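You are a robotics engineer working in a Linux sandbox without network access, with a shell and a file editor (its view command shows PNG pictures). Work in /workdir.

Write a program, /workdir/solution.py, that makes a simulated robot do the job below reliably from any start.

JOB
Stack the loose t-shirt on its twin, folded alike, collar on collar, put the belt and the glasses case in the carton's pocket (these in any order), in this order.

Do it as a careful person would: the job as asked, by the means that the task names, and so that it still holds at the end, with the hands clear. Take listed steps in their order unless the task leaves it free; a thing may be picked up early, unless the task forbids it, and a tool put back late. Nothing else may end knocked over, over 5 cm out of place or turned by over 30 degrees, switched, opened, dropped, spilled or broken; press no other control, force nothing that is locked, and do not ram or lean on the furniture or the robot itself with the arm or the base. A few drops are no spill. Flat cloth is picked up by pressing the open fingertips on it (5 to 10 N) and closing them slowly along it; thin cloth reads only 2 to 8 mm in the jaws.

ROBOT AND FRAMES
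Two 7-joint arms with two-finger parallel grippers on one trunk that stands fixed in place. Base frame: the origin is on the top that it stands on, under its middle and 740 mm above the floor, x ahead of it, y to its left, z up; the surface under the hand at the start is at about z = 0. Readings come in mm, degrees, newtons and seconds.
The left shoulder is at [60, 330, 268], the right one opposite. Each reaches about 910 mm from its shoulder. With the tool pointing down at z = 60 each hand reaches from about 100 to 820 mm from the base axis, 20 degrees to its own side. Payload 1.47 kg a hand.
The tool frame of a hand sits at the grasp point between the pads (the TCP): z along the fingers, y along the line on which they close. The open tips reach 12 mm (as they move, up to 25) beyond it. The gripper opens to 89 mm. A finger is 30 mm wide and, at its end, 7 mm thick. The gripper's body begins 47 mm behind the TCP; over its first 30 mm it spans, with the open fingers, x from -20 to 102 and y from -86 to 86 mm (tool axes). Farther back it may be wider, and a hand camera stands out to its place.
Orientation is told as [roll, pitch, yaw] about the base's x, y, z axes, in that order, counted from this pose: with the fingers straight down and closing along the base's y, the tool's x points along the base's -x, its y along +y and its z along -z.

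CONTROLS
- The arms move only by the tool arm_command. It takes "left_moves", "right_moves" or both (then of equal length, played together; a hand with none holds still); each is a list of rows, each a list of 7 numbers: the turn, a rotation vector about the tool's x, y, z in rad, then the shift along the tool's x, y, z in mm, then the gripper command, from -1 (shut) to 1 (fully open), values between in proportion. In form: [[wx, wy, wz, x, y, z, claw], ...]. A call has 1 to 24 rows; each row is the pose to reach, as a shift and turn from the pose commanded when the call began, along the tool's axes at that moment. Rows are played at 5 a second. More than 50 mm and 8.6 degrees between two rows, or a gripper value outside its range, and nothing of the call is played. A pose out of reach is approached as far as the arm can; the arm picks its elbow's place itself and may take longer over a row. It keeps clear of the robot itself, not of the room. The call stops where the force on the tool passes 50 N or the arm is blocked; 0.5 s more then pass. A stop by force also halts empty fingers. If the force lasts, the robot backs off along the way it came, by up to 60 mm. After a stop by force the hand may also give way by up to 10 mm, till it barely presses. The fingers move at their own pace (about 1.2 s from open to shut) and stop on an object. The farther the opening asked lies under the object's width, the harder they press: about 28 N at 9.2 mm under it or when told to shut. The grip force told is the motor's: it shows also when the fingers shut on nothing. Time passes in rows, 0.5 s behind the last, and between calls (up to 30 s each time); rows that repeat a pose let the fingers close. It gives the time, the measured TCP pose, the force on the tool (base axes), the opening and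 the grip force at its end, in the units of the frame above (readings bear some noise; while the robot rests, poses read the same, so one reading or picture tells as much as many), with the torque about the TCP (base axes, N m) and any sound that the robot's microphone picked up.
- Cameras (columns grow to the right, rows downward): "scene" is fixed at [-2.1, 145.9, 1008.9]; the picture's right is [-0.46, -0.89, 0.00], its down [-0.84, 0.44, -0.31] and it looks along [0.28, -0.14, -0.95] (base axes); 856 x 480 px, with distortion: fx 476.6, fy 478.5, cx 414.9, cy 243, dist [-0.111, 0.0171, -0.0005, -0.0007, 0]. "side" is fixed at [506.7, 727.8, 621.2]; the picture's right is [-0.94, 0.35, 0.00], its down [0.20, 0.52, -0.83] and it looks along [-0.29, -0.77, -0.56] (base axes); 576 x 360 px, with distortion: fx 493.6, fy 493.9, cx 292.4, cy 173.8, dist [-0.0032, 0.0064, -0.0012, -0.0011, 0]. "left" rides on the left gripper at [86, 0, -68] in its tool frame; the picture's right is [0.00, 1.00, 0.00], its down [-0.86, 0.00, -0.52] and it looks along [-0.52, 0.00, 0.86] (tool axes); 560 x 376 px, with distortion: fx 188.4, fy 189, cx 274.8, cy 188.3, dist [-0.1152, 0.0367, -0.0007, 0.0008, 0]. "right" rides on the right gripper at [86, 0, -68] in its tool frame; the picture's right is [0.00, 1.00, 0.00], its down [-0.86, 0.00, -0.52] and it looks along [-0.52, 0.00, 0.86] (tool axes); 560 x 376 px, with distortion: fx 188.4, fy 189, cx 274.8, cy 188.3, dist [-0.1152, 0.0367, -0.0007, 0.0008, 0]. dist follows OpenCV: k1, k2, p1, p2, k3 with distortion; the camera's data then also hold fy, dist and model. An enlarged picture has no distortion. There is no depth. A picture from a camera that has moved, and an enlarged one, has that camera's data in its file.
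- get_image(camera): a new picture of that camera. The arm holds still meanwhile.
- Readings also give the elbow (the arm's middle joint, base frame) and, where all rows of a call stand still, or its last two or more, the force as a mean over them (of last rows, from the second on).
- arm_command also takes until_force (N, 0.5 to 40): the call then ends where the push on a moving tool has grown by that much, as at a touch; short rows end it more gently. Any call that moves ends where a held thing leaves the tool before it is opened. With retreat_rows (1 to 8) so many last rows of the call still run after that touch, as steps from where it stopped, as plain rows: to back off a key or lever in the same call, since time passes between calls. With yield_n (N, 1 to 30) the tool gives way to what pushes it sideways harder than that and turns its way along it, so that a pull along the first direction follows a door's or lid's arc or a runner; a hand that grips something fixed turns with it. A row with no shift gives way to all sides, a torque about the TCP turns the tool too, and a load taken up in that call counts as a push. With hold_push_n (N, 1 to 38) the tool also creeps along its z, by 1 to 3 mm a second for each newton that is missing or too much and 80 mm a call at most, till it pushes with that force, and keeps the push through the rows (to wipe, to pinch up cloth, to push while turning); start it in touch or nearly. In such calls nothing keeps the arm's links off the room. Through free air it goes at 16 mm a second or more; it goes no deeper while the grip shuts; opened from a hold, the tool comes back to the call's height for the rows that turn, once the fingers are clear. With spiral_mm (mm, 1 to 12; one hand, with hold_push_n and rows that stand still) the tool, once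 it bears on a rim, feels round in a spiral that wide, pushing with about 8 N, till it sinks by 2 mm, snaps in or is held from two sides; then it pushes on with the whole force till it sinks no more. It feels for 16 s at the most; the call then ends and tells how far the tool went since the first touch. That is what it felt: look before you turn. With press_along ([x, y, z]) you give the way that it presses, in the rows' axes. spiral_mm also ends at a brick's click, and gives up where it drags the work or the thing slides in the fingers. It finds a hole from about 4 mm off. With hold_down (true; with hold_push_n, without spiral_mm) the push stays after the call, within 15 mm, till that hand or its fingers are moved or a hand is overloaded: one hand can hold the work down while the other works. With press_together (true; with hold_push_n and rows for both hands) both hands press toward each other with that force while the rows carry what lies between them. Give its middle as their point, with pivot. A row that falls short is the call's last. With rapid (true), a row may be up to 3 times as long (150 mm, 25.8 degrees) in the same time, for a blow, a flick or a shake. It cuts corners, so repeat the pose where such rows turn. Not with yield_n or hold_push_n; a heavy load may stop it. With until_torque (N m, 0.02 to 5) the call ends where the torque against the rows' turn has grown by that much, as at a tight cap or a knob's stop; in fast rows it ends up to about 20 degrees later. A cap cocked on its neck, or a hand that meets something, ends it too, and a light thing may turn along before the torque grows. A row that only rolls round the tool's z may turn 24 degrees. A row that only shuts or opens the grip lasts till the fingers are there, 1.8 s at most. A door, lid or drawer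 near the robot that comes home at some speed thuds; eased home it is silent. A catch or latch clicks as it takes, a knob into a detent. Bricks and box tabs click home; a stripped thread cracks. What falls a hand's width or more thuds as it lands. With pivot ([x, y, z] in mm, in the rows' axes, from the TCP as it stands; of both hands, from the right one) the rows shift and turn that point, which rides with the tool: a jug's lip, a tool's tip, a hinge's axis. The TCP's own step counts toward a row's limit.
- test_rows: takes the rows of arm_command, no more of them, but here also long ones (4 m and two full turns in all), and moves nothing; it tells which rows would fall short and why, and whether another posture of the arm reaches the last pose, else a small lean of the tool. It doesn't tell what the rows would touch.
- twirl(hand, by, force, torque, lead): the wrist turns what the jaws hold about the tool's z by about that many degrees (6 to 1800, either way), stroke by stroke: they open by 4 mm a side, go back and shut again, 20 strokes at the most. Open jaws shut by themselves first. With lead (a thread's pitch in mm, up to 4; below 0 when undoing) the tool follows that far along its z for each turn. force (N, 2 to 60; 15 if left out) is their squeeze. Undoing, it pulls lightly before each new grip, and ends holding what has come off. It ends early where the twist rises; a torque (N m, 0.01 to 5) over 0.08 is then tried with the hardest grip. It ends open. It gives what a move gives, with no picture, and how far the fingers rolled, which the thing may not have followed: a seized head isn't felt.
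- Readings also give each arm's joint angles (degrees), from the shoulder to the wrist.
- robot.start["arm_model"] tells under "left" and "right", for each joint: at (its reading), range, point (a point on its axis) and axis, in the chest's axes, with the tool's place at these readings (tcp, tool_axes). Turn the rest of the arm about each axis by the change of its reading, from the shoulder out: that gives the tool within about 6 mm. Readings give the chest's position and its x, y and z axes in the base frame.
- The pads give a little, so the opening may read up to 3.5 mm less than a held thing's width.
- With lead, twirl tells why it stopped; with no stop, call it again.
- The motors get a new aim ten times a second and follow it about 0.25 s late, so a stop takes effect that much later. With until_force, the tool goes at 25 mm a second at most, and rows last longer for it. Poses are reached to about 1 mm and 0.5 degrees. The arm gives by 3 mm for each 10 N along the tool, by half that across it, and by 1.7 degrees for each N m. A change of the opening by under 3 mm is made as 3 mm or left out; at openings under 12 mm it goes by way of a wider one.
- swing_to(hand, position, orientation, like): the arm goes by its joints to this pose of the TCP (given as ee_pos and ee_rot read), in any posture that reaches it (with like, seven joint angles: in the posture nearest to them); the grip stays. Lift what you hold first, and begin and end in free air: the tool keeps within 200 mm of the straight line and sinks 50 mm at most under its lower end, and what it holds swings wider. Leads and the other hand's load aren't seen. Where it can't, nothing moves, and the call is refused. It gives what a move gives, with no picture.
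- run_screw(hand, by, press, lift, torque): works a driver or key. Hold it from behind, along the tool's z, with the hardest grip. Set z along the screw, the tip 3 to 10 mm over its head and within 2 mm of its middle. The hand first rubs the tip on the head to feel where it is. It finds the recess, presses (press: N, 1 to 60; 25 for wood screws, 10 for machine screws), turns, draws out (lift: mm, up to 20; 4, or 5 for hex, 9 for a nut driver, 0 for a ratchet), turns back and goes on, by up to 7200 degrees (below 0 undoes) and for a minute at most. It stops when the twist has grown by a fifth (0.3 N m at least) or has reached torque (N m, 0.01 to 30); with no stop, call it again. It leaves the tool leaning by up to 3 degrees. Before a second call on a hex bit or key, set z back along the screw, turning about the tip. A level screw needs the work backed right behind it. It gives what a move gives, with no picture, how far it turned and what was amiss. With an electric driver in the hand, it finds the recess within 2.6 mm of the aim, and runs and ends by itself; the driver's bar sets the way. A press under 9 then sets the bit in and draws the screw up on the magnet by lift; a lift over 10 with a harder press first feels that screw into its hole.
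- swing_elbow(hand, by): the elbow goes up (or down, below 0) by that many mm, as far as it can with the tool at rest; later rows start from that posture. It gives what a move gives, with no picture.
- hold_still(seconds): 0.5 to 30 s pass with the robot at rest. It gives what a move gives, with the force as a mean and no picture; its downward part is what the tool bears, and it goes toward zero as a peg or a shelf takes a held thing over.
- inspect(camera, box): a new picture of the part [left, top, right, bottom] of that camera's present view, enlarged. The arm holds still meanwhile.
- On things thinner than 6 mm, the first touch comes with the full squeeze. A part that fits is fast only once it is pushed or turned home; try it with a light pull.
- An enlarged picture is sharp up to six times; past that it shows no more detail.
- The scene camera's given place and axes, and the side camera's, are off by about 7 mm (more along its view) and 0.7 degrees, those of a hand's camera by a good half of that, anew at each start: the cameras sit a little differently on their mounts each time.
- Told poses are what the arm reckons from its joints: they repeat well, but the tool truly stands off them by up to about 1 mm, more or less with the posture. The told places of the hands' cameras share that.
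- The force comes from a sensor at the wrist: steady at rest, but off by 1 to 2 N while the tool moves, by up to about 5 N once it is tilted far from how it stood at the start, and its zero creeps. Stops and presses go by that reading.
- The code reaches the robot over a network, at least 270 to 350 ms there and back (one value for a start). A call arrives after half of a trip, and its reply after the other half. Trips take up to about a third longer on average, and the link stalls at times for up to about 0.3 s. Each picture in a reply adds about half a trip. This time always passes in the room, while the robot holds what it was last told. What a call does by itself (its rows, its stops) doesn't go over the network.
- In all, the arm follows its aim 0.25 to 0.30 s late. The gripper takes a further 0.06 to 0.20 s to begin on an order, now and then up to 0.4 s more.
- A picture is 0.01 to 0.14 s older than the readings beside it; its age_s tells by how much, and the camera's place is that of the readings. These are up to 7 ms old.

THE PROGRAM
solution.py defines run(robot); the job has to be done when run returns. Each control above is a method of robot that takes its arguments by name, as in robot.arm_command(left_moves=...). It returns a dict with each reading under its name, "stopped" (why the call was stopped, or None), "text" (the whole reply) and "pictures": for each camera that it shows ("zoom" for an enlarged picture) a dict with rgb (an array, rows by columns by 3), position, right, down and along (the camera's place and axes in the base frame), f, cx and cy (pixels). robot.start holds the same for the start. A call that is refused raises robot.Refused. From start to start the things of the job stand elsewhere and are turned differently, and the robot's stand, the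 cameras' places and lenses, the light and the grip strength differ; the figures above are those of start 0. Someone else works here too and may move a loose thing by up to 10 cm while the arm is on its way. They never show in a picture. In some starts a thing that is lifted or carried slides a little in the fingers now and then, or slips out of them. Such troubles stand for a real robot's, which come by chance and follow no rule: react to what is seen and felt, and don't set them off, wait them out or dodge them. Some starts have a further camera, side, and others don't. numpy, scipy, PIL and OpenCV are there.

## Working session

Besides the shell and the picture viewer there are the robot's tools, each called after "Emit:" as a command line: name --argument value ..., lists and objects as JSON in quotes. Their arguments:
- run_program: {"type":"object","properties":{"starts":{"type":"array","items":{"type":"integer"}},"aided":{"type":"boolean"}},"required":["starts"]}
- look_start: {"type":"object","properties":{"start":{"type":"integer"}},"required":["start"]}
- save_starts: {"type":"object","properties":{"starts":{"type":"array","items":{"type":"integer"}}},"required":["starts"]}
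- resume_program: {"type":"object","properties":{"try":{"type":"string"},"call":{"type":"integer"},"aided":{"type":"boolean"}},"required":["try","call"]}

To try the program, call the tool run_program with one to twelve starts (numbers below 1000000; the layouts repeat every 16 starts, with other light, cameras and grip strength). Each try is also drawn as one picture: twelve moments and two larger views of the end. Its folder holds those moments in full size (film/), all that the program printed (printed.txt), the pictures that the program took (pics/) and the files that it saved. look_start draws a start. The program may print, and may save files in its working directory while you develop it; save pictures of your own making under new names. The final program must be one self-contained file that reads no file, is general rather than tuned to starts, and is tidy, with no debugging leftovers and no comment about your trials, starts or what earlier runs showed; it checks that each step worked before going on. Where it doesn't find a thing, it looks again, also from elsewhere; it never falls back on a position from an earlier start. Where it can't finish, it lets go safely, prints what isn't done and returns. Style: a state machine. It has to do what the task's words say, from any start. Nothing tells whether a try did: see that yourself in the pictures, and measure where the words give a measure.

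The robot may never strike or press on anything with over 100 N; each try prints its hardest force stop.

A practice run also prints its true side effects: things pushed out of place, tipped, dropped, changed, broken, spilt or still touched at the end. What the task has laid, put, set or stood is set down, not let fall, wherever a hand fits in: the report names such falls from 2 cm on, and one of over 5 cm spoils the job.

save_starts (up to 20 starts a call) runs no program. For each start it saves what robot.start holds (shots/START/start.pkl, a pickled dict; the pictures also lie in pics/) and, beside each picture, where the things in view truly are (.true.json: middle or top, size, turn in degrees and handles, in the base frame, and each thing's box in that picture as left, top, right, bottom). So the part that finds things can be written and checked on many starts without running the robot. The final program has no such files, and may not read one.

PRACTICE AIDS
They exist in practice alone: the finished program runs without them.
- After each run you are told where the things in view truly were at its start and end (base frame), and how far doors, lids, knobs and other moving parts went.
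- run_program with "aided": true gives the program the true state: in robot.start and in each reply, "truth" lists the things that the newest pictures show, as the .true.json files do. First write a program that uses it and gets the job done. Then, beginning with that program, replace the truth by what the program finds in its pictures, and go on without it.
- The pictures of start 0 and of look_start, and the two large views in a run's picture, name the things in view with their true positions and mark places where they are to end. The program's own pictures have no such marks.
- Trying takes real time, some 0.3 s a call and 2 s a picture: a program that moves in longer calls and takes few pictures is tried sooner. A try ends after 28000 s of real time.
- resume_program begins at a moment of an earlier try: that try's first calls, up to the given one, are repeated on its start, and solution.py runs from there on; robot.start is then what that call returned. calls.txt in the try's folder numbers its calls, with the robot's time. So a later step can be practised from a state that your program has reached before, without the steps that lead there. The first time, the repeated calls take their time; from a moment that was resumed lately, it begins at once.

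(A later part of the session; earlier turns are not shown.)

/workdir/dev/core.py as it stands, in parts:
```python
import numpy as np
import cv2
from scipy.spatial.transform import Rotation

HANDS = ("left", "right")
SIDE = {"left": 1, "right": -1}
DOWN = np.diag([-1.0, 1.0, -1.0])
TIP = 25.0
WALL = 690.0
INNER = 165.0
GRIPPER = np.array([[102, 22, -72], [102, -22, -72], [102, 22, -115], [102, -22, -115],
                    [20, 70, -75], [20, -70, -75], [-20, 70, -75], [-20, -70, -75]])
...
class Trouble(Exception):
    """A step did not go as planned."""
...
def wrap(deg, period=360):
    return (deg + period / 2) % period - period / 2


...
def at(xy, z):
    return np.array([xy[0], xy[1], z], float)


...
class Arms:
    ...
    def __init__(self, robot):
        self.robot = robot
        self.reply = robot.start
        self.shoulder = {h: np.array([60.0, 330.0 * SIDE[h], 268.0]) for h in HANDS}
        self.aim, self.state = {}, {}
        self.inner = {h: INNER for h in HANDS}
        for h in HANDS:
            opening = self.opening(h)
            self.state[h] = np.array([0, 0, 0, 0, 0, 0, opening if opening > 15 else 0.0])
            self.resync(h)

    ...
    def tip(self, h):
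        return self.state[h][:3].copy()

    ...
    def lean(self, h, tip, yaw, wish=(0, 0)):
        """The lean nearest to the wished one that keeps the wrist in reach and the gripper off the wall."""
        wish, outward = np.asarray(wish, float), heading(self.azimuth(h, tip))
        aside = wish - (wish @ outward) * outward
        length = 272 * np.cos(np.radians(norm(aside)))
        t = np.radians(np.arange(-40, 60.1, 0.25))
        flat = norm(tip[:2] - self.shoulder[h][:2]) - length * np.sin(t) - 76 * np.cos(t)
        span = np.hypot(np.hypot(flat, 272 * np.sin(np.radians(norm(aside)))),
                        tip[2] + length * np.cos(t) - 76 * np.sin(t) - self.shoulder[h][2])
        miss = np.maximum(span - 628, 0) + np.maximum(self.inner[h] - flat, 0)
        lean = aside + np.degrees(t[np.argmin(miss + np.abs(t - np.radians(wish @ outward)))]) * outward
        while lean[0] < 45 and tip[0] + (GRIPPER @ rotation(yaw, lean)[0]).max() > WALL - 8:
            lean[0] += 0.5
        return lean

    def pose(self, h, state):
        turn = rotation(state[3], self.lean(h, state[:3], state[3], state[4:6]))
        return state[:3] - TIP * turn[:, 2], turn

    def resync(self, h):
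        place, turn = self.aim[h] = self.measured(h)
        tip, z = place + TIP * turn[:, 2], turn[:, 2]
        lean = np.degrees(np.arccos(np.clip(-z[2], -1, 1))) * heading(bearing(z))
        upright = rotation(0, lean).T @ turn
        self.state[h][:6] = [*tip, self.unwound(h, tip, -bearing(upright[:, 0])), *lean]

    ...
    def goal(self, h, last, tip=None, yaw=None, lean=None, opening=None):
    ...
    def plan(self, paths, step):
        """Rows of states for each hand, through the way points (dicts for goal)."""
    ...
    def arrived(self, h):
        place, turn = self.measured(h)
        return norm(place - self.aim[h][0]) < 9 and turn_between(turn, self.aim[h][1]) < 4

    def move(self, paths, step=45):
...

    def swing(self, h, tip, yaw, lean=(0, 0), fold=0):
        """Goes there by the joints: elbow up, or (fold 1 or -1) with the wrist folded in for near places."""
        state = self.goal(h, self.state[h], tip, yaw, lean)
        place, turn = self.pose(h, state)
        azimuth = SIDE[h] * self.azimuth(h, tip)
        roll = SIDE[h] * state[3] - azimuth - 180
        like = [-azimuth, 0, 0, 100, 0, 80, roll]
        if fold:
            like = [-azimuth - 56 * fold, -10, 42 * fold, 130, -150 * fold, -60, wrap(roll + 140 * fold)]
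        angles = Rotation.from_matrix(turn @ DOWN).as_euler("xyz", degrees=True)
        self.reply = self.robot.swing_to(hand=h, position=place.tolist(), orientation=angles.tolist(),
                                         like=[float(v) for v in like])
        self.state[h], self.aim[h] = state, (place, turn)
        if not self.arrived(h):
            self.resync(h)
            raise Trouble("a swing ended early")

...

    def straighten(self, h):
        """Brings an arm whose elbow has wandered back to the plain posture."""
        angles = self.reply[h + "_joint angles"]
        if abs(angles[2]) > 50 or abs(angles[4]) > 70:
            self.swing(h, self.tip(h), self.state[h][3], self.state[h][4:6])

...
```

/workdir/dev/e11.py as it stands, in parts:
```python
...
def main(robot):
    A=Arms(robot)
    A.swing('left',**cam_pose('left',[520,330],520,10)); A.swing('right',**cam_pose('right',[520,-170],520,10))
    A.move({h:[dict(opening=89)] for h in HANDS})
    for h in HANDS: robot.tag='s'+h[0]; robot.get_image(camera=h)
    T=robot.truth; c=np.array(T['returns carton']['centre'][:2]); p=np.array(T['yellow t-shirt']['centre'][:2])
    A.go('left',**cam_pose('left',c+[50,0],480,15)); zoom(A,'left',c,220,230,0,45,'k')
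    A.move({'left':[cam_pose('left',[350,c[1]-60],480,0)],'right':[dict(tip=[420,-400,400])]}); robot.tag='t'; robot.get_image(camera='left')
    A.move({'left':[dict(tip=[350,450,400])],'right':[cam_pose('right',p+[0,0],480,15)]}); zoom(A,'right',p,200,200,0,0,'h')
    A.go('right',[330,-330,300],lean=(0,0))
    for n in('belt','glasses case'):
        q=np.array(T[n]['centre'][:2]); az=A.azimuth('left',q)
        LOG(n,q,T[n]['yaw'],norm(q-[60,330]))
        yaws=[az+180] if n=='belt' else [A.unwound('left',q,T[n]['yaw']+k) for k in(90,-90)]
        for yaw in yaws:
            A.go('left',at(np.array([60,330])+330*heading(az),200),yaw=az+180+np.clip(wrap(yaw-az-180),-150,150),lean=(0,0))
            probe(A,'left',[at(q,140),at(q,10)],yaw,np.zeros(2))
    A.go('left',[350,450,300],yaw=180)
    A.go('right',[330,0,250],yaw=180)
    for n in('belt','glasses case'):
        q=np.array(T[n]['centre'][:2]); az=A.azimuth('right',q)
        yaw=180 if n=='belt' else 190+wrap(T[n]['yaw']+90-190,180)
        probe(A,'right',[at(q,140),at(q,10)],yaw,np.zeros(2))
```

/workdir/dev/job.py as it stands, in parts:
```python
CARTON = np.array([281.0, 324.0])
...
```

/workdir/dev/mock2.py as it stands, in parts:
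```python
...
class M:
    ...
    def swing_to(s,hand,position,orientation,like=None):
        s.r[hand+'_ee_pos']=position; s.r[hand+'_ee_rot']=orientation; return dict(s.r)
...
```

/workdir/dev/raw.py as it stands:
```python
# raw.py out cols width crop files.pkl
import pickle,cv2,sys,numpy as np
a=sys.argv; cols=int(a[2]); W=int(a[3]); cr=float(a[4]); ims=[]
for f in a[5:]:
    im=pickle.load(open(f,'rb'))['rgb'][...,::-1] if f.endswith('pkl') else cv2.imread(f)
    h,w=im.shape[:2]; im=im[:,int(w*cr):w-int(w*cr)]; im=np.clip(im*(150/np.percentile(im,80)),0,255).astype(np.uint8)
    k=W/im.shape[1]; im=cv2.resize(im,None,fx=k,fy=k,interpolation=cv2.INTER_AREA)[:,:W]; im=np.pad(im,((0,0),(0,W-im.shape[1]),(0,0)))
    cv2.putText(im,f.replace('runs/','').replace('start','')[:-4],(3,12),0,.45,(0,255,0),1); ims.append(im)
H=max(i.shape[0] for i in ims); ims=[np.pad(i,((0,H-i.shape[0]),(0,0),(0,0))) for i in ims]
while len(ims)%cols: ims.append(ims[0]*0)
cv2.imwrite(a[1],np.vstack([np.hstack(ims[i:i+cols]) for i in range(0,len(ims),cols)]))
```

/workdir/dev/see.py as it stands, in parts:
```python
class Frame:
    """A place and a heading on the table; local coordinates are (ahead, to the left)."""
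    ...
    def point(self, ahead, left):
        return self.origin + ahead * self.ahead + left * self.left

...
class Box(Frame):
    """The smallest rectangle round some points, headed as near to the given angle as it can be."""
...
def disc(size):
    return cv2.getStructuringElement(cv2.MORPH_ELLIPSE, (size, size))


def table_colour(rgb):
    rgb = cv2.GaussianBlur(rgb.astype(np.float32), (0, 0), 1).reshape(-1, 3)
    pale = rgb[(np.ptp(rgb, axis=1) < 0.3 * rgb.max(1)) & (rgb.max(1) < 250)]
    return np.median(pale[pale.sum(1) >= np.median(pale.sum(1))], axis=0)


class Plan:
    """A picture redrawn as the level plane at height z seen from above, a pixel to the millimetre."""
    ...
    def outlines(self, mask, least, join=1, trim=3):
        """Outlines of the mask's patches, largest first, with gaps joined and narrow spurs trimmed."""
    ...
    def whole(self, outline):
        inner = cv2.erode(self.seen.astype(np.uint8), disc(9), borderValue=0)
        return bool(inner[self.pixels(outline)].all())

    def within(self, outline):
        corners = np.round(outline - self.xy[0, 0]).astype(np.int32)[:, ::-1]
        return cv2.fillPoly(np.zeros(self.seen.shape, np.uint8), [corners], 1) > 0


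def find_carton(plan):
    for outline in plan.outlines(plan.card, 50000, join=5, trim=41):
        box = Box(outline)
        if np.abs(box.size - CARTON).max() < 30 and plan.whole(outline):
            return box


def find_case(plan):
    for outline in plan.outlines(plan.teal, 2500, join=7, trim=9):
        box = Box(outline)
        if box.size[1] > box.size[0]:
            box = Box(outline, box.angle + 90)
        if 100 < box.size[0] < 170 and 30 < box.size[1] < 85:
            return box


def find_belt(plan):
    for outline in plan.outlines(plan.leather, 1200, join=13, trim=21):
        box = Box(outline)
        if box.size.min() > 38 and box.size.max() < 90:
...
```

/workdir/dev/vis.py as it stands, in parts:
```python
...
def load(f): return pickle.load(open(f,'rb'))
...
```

View /workdir/v/a.png

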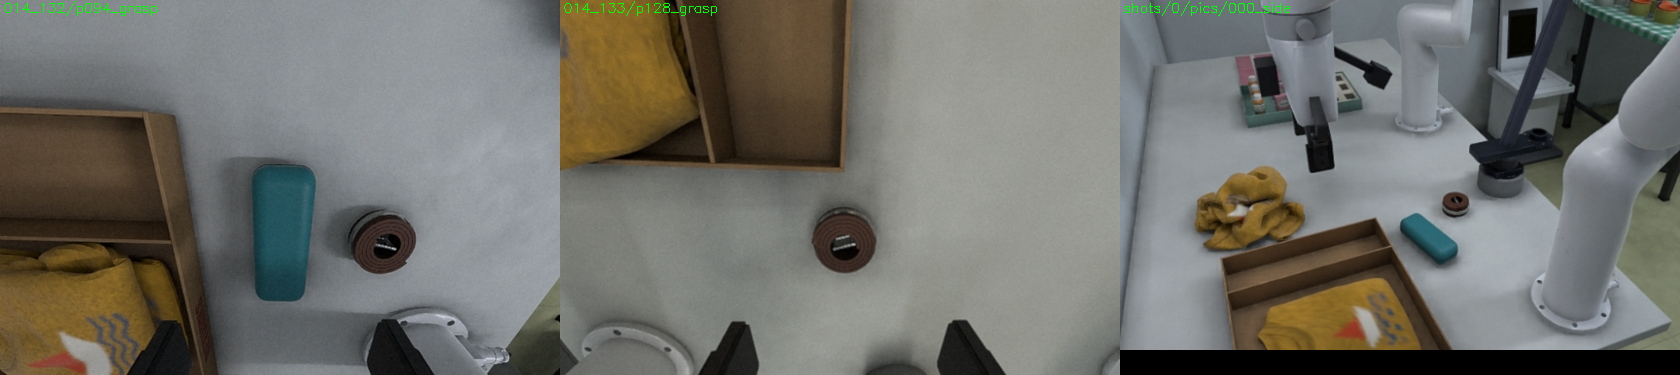

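```bash
cd /workdir
cat > /tmp/w.py <<'E'
import sys,pickle,glob; 
exec(open('/workdir/dev/core.py').read()+open('/workdir/dev/see.py').read())
for s in range(128,140):
  out=[]
  for f in sorted(glob.glob(f'/workdir/runs/014_start{s}/p0*.pkl'))[:7]:
    if 'calib' in f: continue
    c=pickle.load(open(f,'rb')); y=c['position'][1]
    P=Plan(c,c['white'],(730,y),(130,150),0)
    pr=np.median(P.light,1); x=P.xy[:,0,0]
    d=pr[:-8]-pr[8:]; i=d.argmax()
    out.append((f[-14:-4],int(x[i+4]),round(float(d[i]),2),round(float(np.sort(np.abs(d[:max(i-20,1)]))[-1]),2)))
  print(s,out)
E
python3 /tmp/w.py; for s in 128 129 131 132 133 135 137; do echo $s $(sed -n '/== stack/,/== check_stack/p' runs/014_start$s/log.txt | grep -E "push" | grep -oE " o[0-9.]+"); done; cat dev/mock2.py
```

```text
128 [('003_survey', 791, 0.8, 0.19), ('005_survey', 791, 0.85, 0.2), ('_find_room', 744, 0.87, 0.12), ('_find_room', 743, 0.82, 0.11)]
129 [('003_survey', 790, 0.85, 0.22), ('005_survey', 790, 0.8, 0.22), ('_find_room', 742, 0.6, 0.05), ('_find_room', 742, 0.61, 0.05)]
130 [('003_survey', 794, 0.77, 0.18), ('005_survey', 795, 0.77, 0.18), ('_find_room', 744, 0.84, 0.05), ('_find_room', 744, 0.91, 0.06)]
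131 [('003_survey', 792, 0.77, 0.31), ('005_survey', 792, 0.93, 0.37), ('_find_room', 740, 1.01, 0.19), ('_find_room', 741, 1.04, 0.18)]
132 [('003_survey', 793, 0.64, 0.26), ('005_survey', 792, 0.91, 0.35), ('_find_room', 745, 0.82, 0.12), ('_find_room', 745, 0.84, 0.13)]
133 [('003_survey', 793, 0.83, 0.26), ('005_survey', 793, 0.78, 0.25), ('_find_room', 740, 0.84, 0.05), ('_find_room', 740, 0.84, 0.04)]
134 [('003_survey', 794, 0.78, 0.2), ('005_survey', 793, 0.81, 0.21), ('_find_room', 744, 0.75, 0.04), ('_find_room', 744, 0.75, 0.05)]
135 [('003_survey', 792, 0.88, 0.25), ('005_survey', 792, 0.73, 0.21), ('_find_room', 744, 0.73, 0.04), ('_find_room', 744, 0.73, 0.04)]
136 [('003_survey', 791, 0.96, 0.19), ('005_survey', 791, 0.94, 0.2), ('_find_room', 744, 0.84, 0.09), ('_find_room', 743, 0.76, 0.09)]
137 [('003_survey', 791, 0.85, 0.19), ('005_survey', 791, 0.79, 0.18), ('_find_room', 742, 0.87, 0.04), ('_find_room', 742, 0.86, 0.04)]
138 [('003_survey', 794, 0.87, 0.17), ('005_survey', 793, 0.83, 0.18), ('_find_room', 745, 0.85, 0.05), ('_find_room', 745, 0.87, 0.05)]
139 [('003_survey', 792, 1.19, 0.26), ('005_survey', 791, 0.83, 0.18), ('_find_room', 742, 0.69, 0.05), ('_find_room', 742, 0.68, 0.05)]
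128 o2.0 o4.8
129 o3.9 o3.9
131 o2.4 o4.0
132 o4.1 o3.3
133 o2.5 o6.4
135 o3.1 o2.4
137 o6.5 o6.1
import sys,os,pickle,numpy as np,cv2
from scipy.spatial.transform import Rotation as R
n=int(sys.argv[1]); os.makedirs('/tmp/m/x_start%d'%n,exist_ok=True); os.chdir('/tmp/m/x_start%d'%n); open('log.txt','w')
sys.path.insert(0,'/workdir'); import solution as S
D=np.diag([-1.,1,-1]); off=300 if n%16 in(8,11) else 0
def rect(c,a,l,w): F=S.Frame(c,a); return [F.point(i*l/2,j*w/2) for i,j in((1,1),(1,-1),(-1,-1),(-1,1))]
class M:
    class Refused(Exception): pass
    def __init__(s):
        s.start=pickle.load(open('/workdir/shots/%d/start.pkl'%(n%16),'rb'))
        s.r={k:v for k,v in s.start.items() if k not in('pictures','truth','arm_model')}; s.r['text']=''; s.r['stopped']=None
        s.shirt=[np.array(p)+(500,-100+off) for p in[(90,-80),(80,50),(-30,110),(-85,70),(-80,-60)]]; s.C=np.array([440.,230+off]); s.case=((200,150+off),20); s.belt=(100,160+off); s.done=set(); s.job=None
    def state(s):
        f=sys._getframe(); N=[]
        while f:
            N.append(f.f_code.co_name)
            if f.f_code.co_name=='run' and 'self' in f.f_locals: s.job=f.f_locals['self']
            f=f.f_back
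        return N
    def arm_command(s,**kw):
        N=s.state(); j=s.job
        for h in('left','right'):
            m=kw.get(h+'_moves')
            if not m: continue
            m=np.array(m); assert len(m)<=24
            z=np.vstack([np.zeros(7),m]); assert np.linalg.norm(np.diff(z[:,3:6],axis=0),axis=1).max()<50
            A=R.from_euler('xyz',s.r[h+'_ee_rot'],degrees=True).as_matrix()@D
            s.r[h+'_ee_pos']=(np.array(s.r[h+'_ee_pos'])+A@m[-1,3:6]-(A[:,2]*kw.get('hold_push_n',0)*0)).tolist()
            s.r[h+'_ee_rot']=R.from_matrix(A@R.from_rotvec(m[-1,:3]).as_matrix()@D).as_euler('xyz',degrees=True).tolist()
            s.r[h+'_opening']=round(max(52 if 'grasp' in N or 'stow' in N else 3,(m[-1,6]+1)*44.4),1); s.r[h+'_contact_force']=[0,-1 if h=='left' else 1,0]
        def sh(c,a,l,r,L=435): F=S.Frame(c,a); s.shirt=[F.point(*p) for p in[(0,l),(0,-r),(-270,-r),(-290,-r-(40 if r>150 else 0)),(-400,-r-(40 if r>150 else 0)),(-L,-50),(-L,50),(-400,l+(40 if l>150 else 0)),(-290,l+(40 if l>150 else 0)),(-270,l)]]
        if 'spread' in N: s.shirt=[np.array(p)+(0,j.lane) for p in[(580,150),(530,-160),(350,-170),(290,-220),(310,230),(360,180)]]
        if 'flatten' in N: a=np.clip(-j.lane/10,-20,20); sh((600,j.lane+4.4*a),a,159,159)
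        if 'fold_first_side' in N: sh((635,j.line),0,*[95,159][::j.side])
        if 'fold_second_side' in N: sh((635,j.line),0,92,90)
        if 'fold_in_half' in N: s.shirt=rect((315,j.line),0,225,182)
        if 'stack' in N: s.shirt=None
        if 'slide_carton' in N and 'let_go' in N: s.C=np.array(s.r['left_ee_pos'][:2])+(0,160)
        if 'stow' in N:
            if j.name=='belt': s.belt=s.C+(-68,-119)
            else: s.case=(s.C+(62,-119),0)
        s.r['time_s']+=len(kw.get('right_moves') or kw.get('left_moves'))*.2+.9
        return dict(s.r)
    def test_rows(s,**k): return dict(text='every row is in reach')
    def swing_to(s,hand,position,orientation,like=None):
        s.r[hand+'_ee_pos']=position; s.r[hand+'_ee_rot']=orientation; return dict(s.r)
    def hold_still(s,**k): return dict(s.r)
    def draw(s,f,W,H):
        A=R.from_euler('xyz',s.r['left_ee_rot'],degrees=True).as_matrix()@D; ax=S.CAMERA_AXES@A.T
        c=dict(position=np.array(s.r['left_ee_pos'])+A@S.CAMERA_AT,right=ax[0],down=ax[1],along=ax[2],f=f,cx=W/2,cy=H/2)
        im=np.full((H,W,3),150,np.uint8)
        def poly(P,z,col): cv2.fillPoly(im,[(S.project(c,[S.at(p,z) for p in P])*16).astype(np.int32)],col,shift=4)
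        poly(rect(s.C,0,281,324),45,(100,77,56)); poly(rect(s.C+(0,42),0,219,181),20,(140,100,33)); poly(rect((340,-565+off),0,316,190),25,(55,68,62))
        if s.shirt is not None: poly(s.shirt,4,(140,100,33))
        poly(rect(*s.case,125,50),22,(55,100,106)); poly([np.array(s.belt)+27*S.heading(a) for a in range(0,360,20)],15,(70,54,49))
        return dict(c,rgb=im)
    def inspect(s,camera,box): assert box[2]>box[0] and box[3]>box[1]; return dict(s.r,pictures={'zoom':s.draw(400,1190,800)})
    def get_image(s,camera): return dict(s.r,pictures={camera:s.draw(188,560,376)})
S.Arms.arrived=lambda s,h:True
S.run(M()); L=open('log.txt').readlines()
print(' '.join(l[3:].strip() for l in L if l.startswith('==')),len(L)); print(''.join([l for l in L if l.startswith(('TROUBLE','room'))]+L[-int(os.environ.get('N',2)):])[:3000])
```

```bash
cd /workdir && cat > /tmp/w.py <<'E'
import sys,pickle,glob; 
exec(open('/workdir/dev/core.py').read()+open('/workdir/dev/see.py').read())
for s in range(16):
    c=pickle.load(open(f'/workdir/shots/{s}/start.pkl','rb'))['pictures']['right']; y=c['position'][1]
    P=Plan(c,table_colour(c['rgb']),(730,y),(130,150),0)
    pr=np.median(P.light,1); x=P.xy[:,0,0]
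    d=pr[:-8]-pr[8:]; i=d.argmax()
    print(s,int(x[i+4]),round(float(d[i]),2),end=' | ')
E
python3 /tmp/w.py; python3 dev/raw.py v/a.png 4 450 0.0 runs/014_start131/p014*.pkl runs/014_start130/p014*.pkl shots/3/pics/000_scene.png shots/2/pics/000_scene.png
```

```text
0 733 0.06 | 1 743 0.16 | 2 739 0.14 | 3 692 0.27 | 4 737 0.15 | 5 731 0.13 | 6 740 0.25 | 7 738 0.12 | 8 743 0.18 | 9 753 0.16 | 10 740 0.13 | 11 741 0.13 | 12 735 0.15 | 13 694 0.12 | 14 747 0.14 | 15 744 0.17 | 
```

View /workdir/v/a.png

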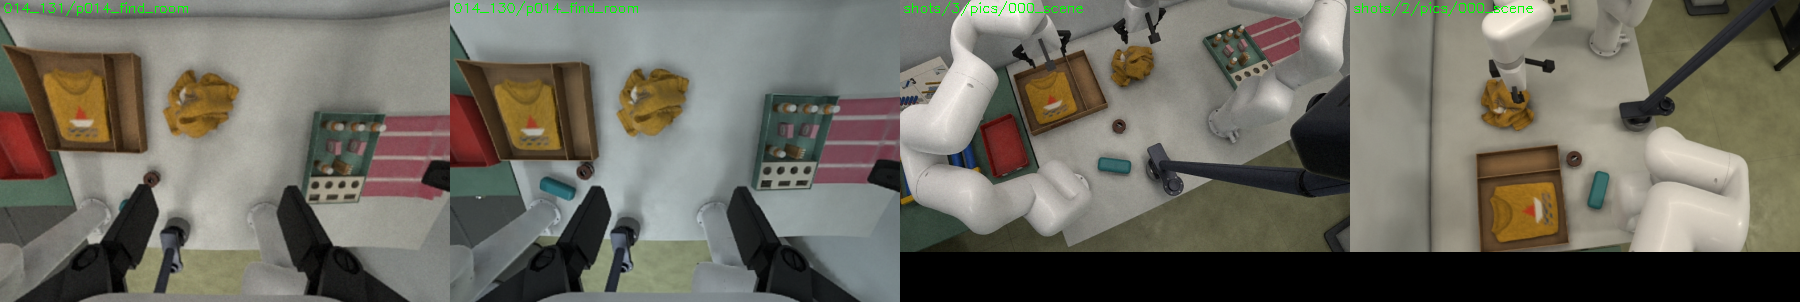

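```bash
cd /workdir && cp dev/job.py dev/job_014.py && cp dev/core.py dev/core_014.py && python3 - <<'E'
import re
c=open('dev/core.py').read()
c=c.replace("import numpy as np\nimport cv2\n","from contextlib import suppress\n\nimport cv2\nimport numpy as np\n")
c=c.replace("WALL = 690.0\nINNER = 165.0\n","")
c=c.replace("        self.inner = {h: INNER for h in HANDS}\n","        self.inner, self.wall = 165.0, np.inf\n")
c=c.replace("self.inner[h] - flat","self.inner - flat").replace("> WALL - 8","> self.wall - 8")
a=c.index("    def swing("); b=c.index("    def straighten(")
c=c[:a]+'''    def swing(self, h, tip, yaw, lean=(0, 0)):
        """Goes there by the joints, into the plain posture with the elbow up."""
        state = self.goal(h, self.state[h], tip, yaw, lean)
        place, turn = self.pose(h, state)
        azimuth = SIDE[h] * self.azimuth(h, tip)
        like = [-azimuth, 0, 0, 100, 0, 80, SIDE[h] * float(state[3]) - azimuth - 180]
        angles = Rotation.from_matrix(turn @ DOWN).as_euler("xyz", degrees=True)
        self.reply = self.robot.swing_to(hand=h, position=place.tolist(), orientation=angles.tolist(), like=like)
        self.state[h], self.aim[h] = state, (place, turn)
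        if not self.arrived(h):
            self.resync(h)
            raise Trouble("a swing ended early")

    def rise(self, hands, z):
        for _ in range(3):
            hands = [h for h in hands if self.tip(h)[2] < z - 5]
            if not hands:
                return
            with suppress(Trouble):
                self.move({h: [dict(tip=at(self.tip(h), z))] for h in hands})
        raise Trouble("a hand cannot rise")

'''+c[b:]
open('dev/core.py','w').write(c)
s=open('dev/see.py').read()
a=s.index("def find_carton"); b=s.index("def find_case")
s=s[:a]+'''def find_carton(plan):
    """Cloth may hang over the carton, and small things may stand against it."""
    for outline in plan.outlines(plan.card | plan.shirt, 60000, join=5, trim=61):
        card = plan.card & (cv2.dilate(plan.within(outline).astype(np.uint8), disc(5)) > 0)
        parts = plan.outlines(card, 1500, trim=9)
        if parts:
            box = Box(np.vstack(parts))
            if np.abs(box.size - CARTON).max() < 30 and plan.whole(box.outline):
                return box


def find_wall(plan):
    """The wall behind the table meets it in a dark line."""
    light = np.median(plan.light, axis=1).astype(np.float32)[:, None]
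    dip = cv2.morphologyEx(light, cv2.MORPH_BLACKHAT, np.ones((61, 1), np.uint8))
    return plan.xy[np.argmax(dip), 0, 0]


'''+s[b:]
open('dev/see.py','w').write(s)
E
cat > /tmp/w.py <<'E'
import sys,pickle,glob,json
exec(open('/workdir/dev/core.py').read()+open('/workdir/dev/see.py').read()); CARTON=np.array([281.,324])
for s in range(128,140):
  out=[]
  d=json.load(open(glob.glob(f'/workdir/shots/{s%16}/pics/*scene.true.json')[0])); d=d if isinstance(d,list) else d.get('things',d)
  T=[t for t in d if t['name']=='returns carton'][0]
  for f in sorted(glob.glob(f'/workdir/runs/014_start{s}/p0*.pkl')):
    if not any(k in f for k in('p011','fetch','check_stack','p005')): continue
    c=pickle.load(open(f,'rb')); c['position']=c['position']-at(Frame((0,0),c['yaw']).point(*c['bias'][:2]),c['bias'][2])
    P=Plan(c,c['white'],T['centre'][:2],(215,235),45); b=find_carton(P)
    out.append((f.split('/')[-1][5:8],None if b is None else (np.round(b.origin-T['centre'][:2],1).tolist(),round(wrap(b.angle-T['yaw'],90),1),b.size.round().astype(int).tolist())))
  print(s,str(out[:5]).replace(' ',''))
for s in range(16):
    c=pickle.load(open(f'/workdir/shots/{s}/start.pkl','rb'))['pictures']['right']
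    print(s,find_wall(Plan(c,table_colour(c['rgb']),(720,c['position'][1]),(130,150),0)),end=' | ')
E
python3 /tmp/w.py
```

```text
128 [('sur',([5.3,1.2],0.5,[276,318])),('cal',([0.5,1.4],0.3,[281,324])),('fet',([0.1,1.2],0.4,[282,324])),('che',([0.8,1.2],0.5,[280,324])),('che',([9.9,3.3],0.5,[265,324]))]Traceback (most recent call last):
  File "/tmp/w.py", line 6, in <module>
    T=[t for t in d if t['name']=='returns carton'][0]
      ~~~~~~~~~~~~~~~~~~~~~~~~~~~~~~~~~~~~~~~~~~~~~^^^
IndexError: list index out of range
```

```bash
cd /workdir && sed -i "s#d=json.load.*#d=[t for f in glob.glob(f'/workdir/shots/{s%16}/pics/*.true.json') for x in [json.load(open(f))] for t in (x if isinstance(x,list) else x['things'])]#" /tmp/w.py && python3 /tmp/w.py
```

```text
128 [('sur',([5.3,1.2],0.5,[276,318])),('cal',([0.5,1.4],0.3,[281,324])),('fet',([0.1,1.2],0.4,[282,324])),('che',([0.8,1.2],0.5,[280,324])),('che',([9.9,3.3],0.5,[265,324]))]Traceback (most recent call last):
  File "/tmp/w.py", line 6, in <module>
    T=[t for t in d if t['name']=='returns carton'][0]
      ~~~~~~~~~~~~~~~~~~~~~~~~~~~~~~~~~~~~~~~~~~~~~^^^
IndexError: list index out of range
```

```bash
cd /workdir && sed -i "s#if t\['name'\]=='returns carton'\]#if t['name'].endswith('carton')]#" /tmp/w.py && python3 /tmp/w.py; python3 - <<'E'
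import json,glob
for s in (0,1,4,8):
    print(s,sorted({t['name'] for f in glob.glob(f'/workdir/shots/{s}/pics/*.true.json') for x in [json.load(open(f))] for t in (x if isinstance(x,list) else x['things'])}))
E
```

```text
128 [('sur',([5.3,1.2],0.5,[276,318])),('cal',([0.5,1.4],0.3,[281,324])),('fet',([0.1,1.2],0.4,[282,324])),('che',([0.8,1.2],0.5,[280,324])),('che',([9.9,3.3],0.5,[265,324]))]
0 ['belt', "carton's pocket", 'folded yellow t-shirt', 'glasses case', 'returns carton', 'scrap tray', 'yellow t-shirt']
1 ['belt', 'blue roller', "carton's pocket", 'glasses case', 'guide bar', 'scrap tray', 'thumb nut', 'yellow t-shirt']
4 ['belt', "carton's pocket", 'folded yellow t-shirt', 'glasses case', 'returns carton', 'scrap tray', 'yellow t-shirt']
8 ['belt', "carton's pocket", 'gift box', 'glasses case', 'little bottle', 'nail brush', 'scrap tray', 'soap', 'yellow t-shirt']Traceback (most recent call last):
  File "/tmp/w.py", line 6, in <module>
    T=[t for t in d if t['name'].endswith('carton')][0]
      ~~~~~~~~~~~~~~~~~~~~~~~~~~~~~~~~~~~~~~~~~~~~~~^^^
IndexError: list index out of range
```

```bash
cd /workdir && python3 - <<'E'
s=open('/tmp/w.py').read().split('\n')
s=[l for l in s if not l.startswith(('  d=','  T='))]
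s='\n'.join(s).replace("    P=Plan(c,c['white']","    T=[t for t in c['truth'] if t['name']=='returns carton']\n    if not T: continue\n    T=T[0]\n    P=Plan(c,c['white']")
open('/tmp/w.py','w').write(s)
E
python3 /tmp/w.py
```

```text
128 [('sur',([5.3,1.2],0.5,[276,318])),('cal',([0.5,1.4],0.3,[281,324])),('fet',([0.1,1.2],0.4,[282,324])),('che',([0.8,1.2],0.5,[280,324])),('che',([9.9,3.3],0.5,[265,324]))]
129 [('sur',([-6.2,-1.0],0.8,[280,326])),('cal',([-0.4,0.2],1.0,[281,324])),('fet',([-0.1,0.0],0.8,[281,324])),('fet',([-1.0,-0.4],0.5,[281,324])),('fet',([-0.9,-0.3],0.4,[281,324]))]
130 [('sur',([0.7,3.6],-0.4,[288,328])),('cal',([2.0,0.4],-0.2,[281,324])),('fet',([1.5,0.0],0.0,[281,324])),('che',([1.5,0.0],0.0,[281,324]))]
131 [('sur',([-1.3,0.2],-0.8,[287,330])),('cal',([-0.9,-0.6],-0.7,[281,324])),('fet',([-1.2,-0.5],-0.7,[281,324])),('che',None),('che',([-0.3,1.3],-1.1,[281,324]))]
132 [('sur',([2.1,1.8],0.3,[283,324])),('cal',([0.9,0.3],0.2,[281,325])),('fet',([1.0,-0.1],0.3,[281,324])),('che',([0.9,-0.2],0.3,[281,324]))]
133 [('sur',([1.2,-2.9],0.2,[277,319])),('cal',([-0.9,0.3],0.2,[281,324])),('fet',([-1.0,0.0],0.1,[281,325])),('che',([-7.8,0.3],0.2,[295,324]))]
134 [('sur',([-0.4,2.7],-0.3,[280,324])),('cal',([0.1,-1.3],-0.3,[281,324])),('fet',([0.2,-0.2],-0.4,[281,324])),('che',([6.6,0.6],-0.2,[268,324])),('che',([7.9,2.2],-0.1,[267,323]))]
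135 [('sur',([-3.1,4.7],-0.6,[284,327])),('cal',([1.0,0.5],-0.2,[281,324])),('fet',([0.8,0.7],-0.3,[280,324])),('che',([1.0,0.9],-0.2,[280,324])),('che',None)]
136 [('sur',([3.6,1.7],0.1,[282,330])),('cal',([1.2,-1.3],0.1,[281,324]))]
137 [('sur',([6.5,-3.5],0.0,[283,327])),('cal',([-0.5,-0.6],0.3,[281,324])),('fet',([-0.4,-0.4],0.4,[281,325])),('che',None),('che',None)]
138 [('sur',([7.4,5.1],0.4,[275,318])),('cal',([0.8,-0.4],0.2,[281,325])),('fet',([0.7,-0.0],0.2,[281,326])),('che',([0.7,0.2],0.1,[281,325]))]
139 [('sur',([-0.4,6.8],0.1,[280,329])),('cal',([-0.2,-0.1],0.4,[281,325]))]
0 602.0 | 1 752.0 | 2 745.0 | 3 698.0 | 4 590.0 | 5 738.0 | 6 745.0 | 7 746.0 | 8 750.0 | 9 759.0 | 10 749.0 | 11 750.0 | 12 596.0 | 13 700.0 | 14 755.0 | 15 753.0 | 
```

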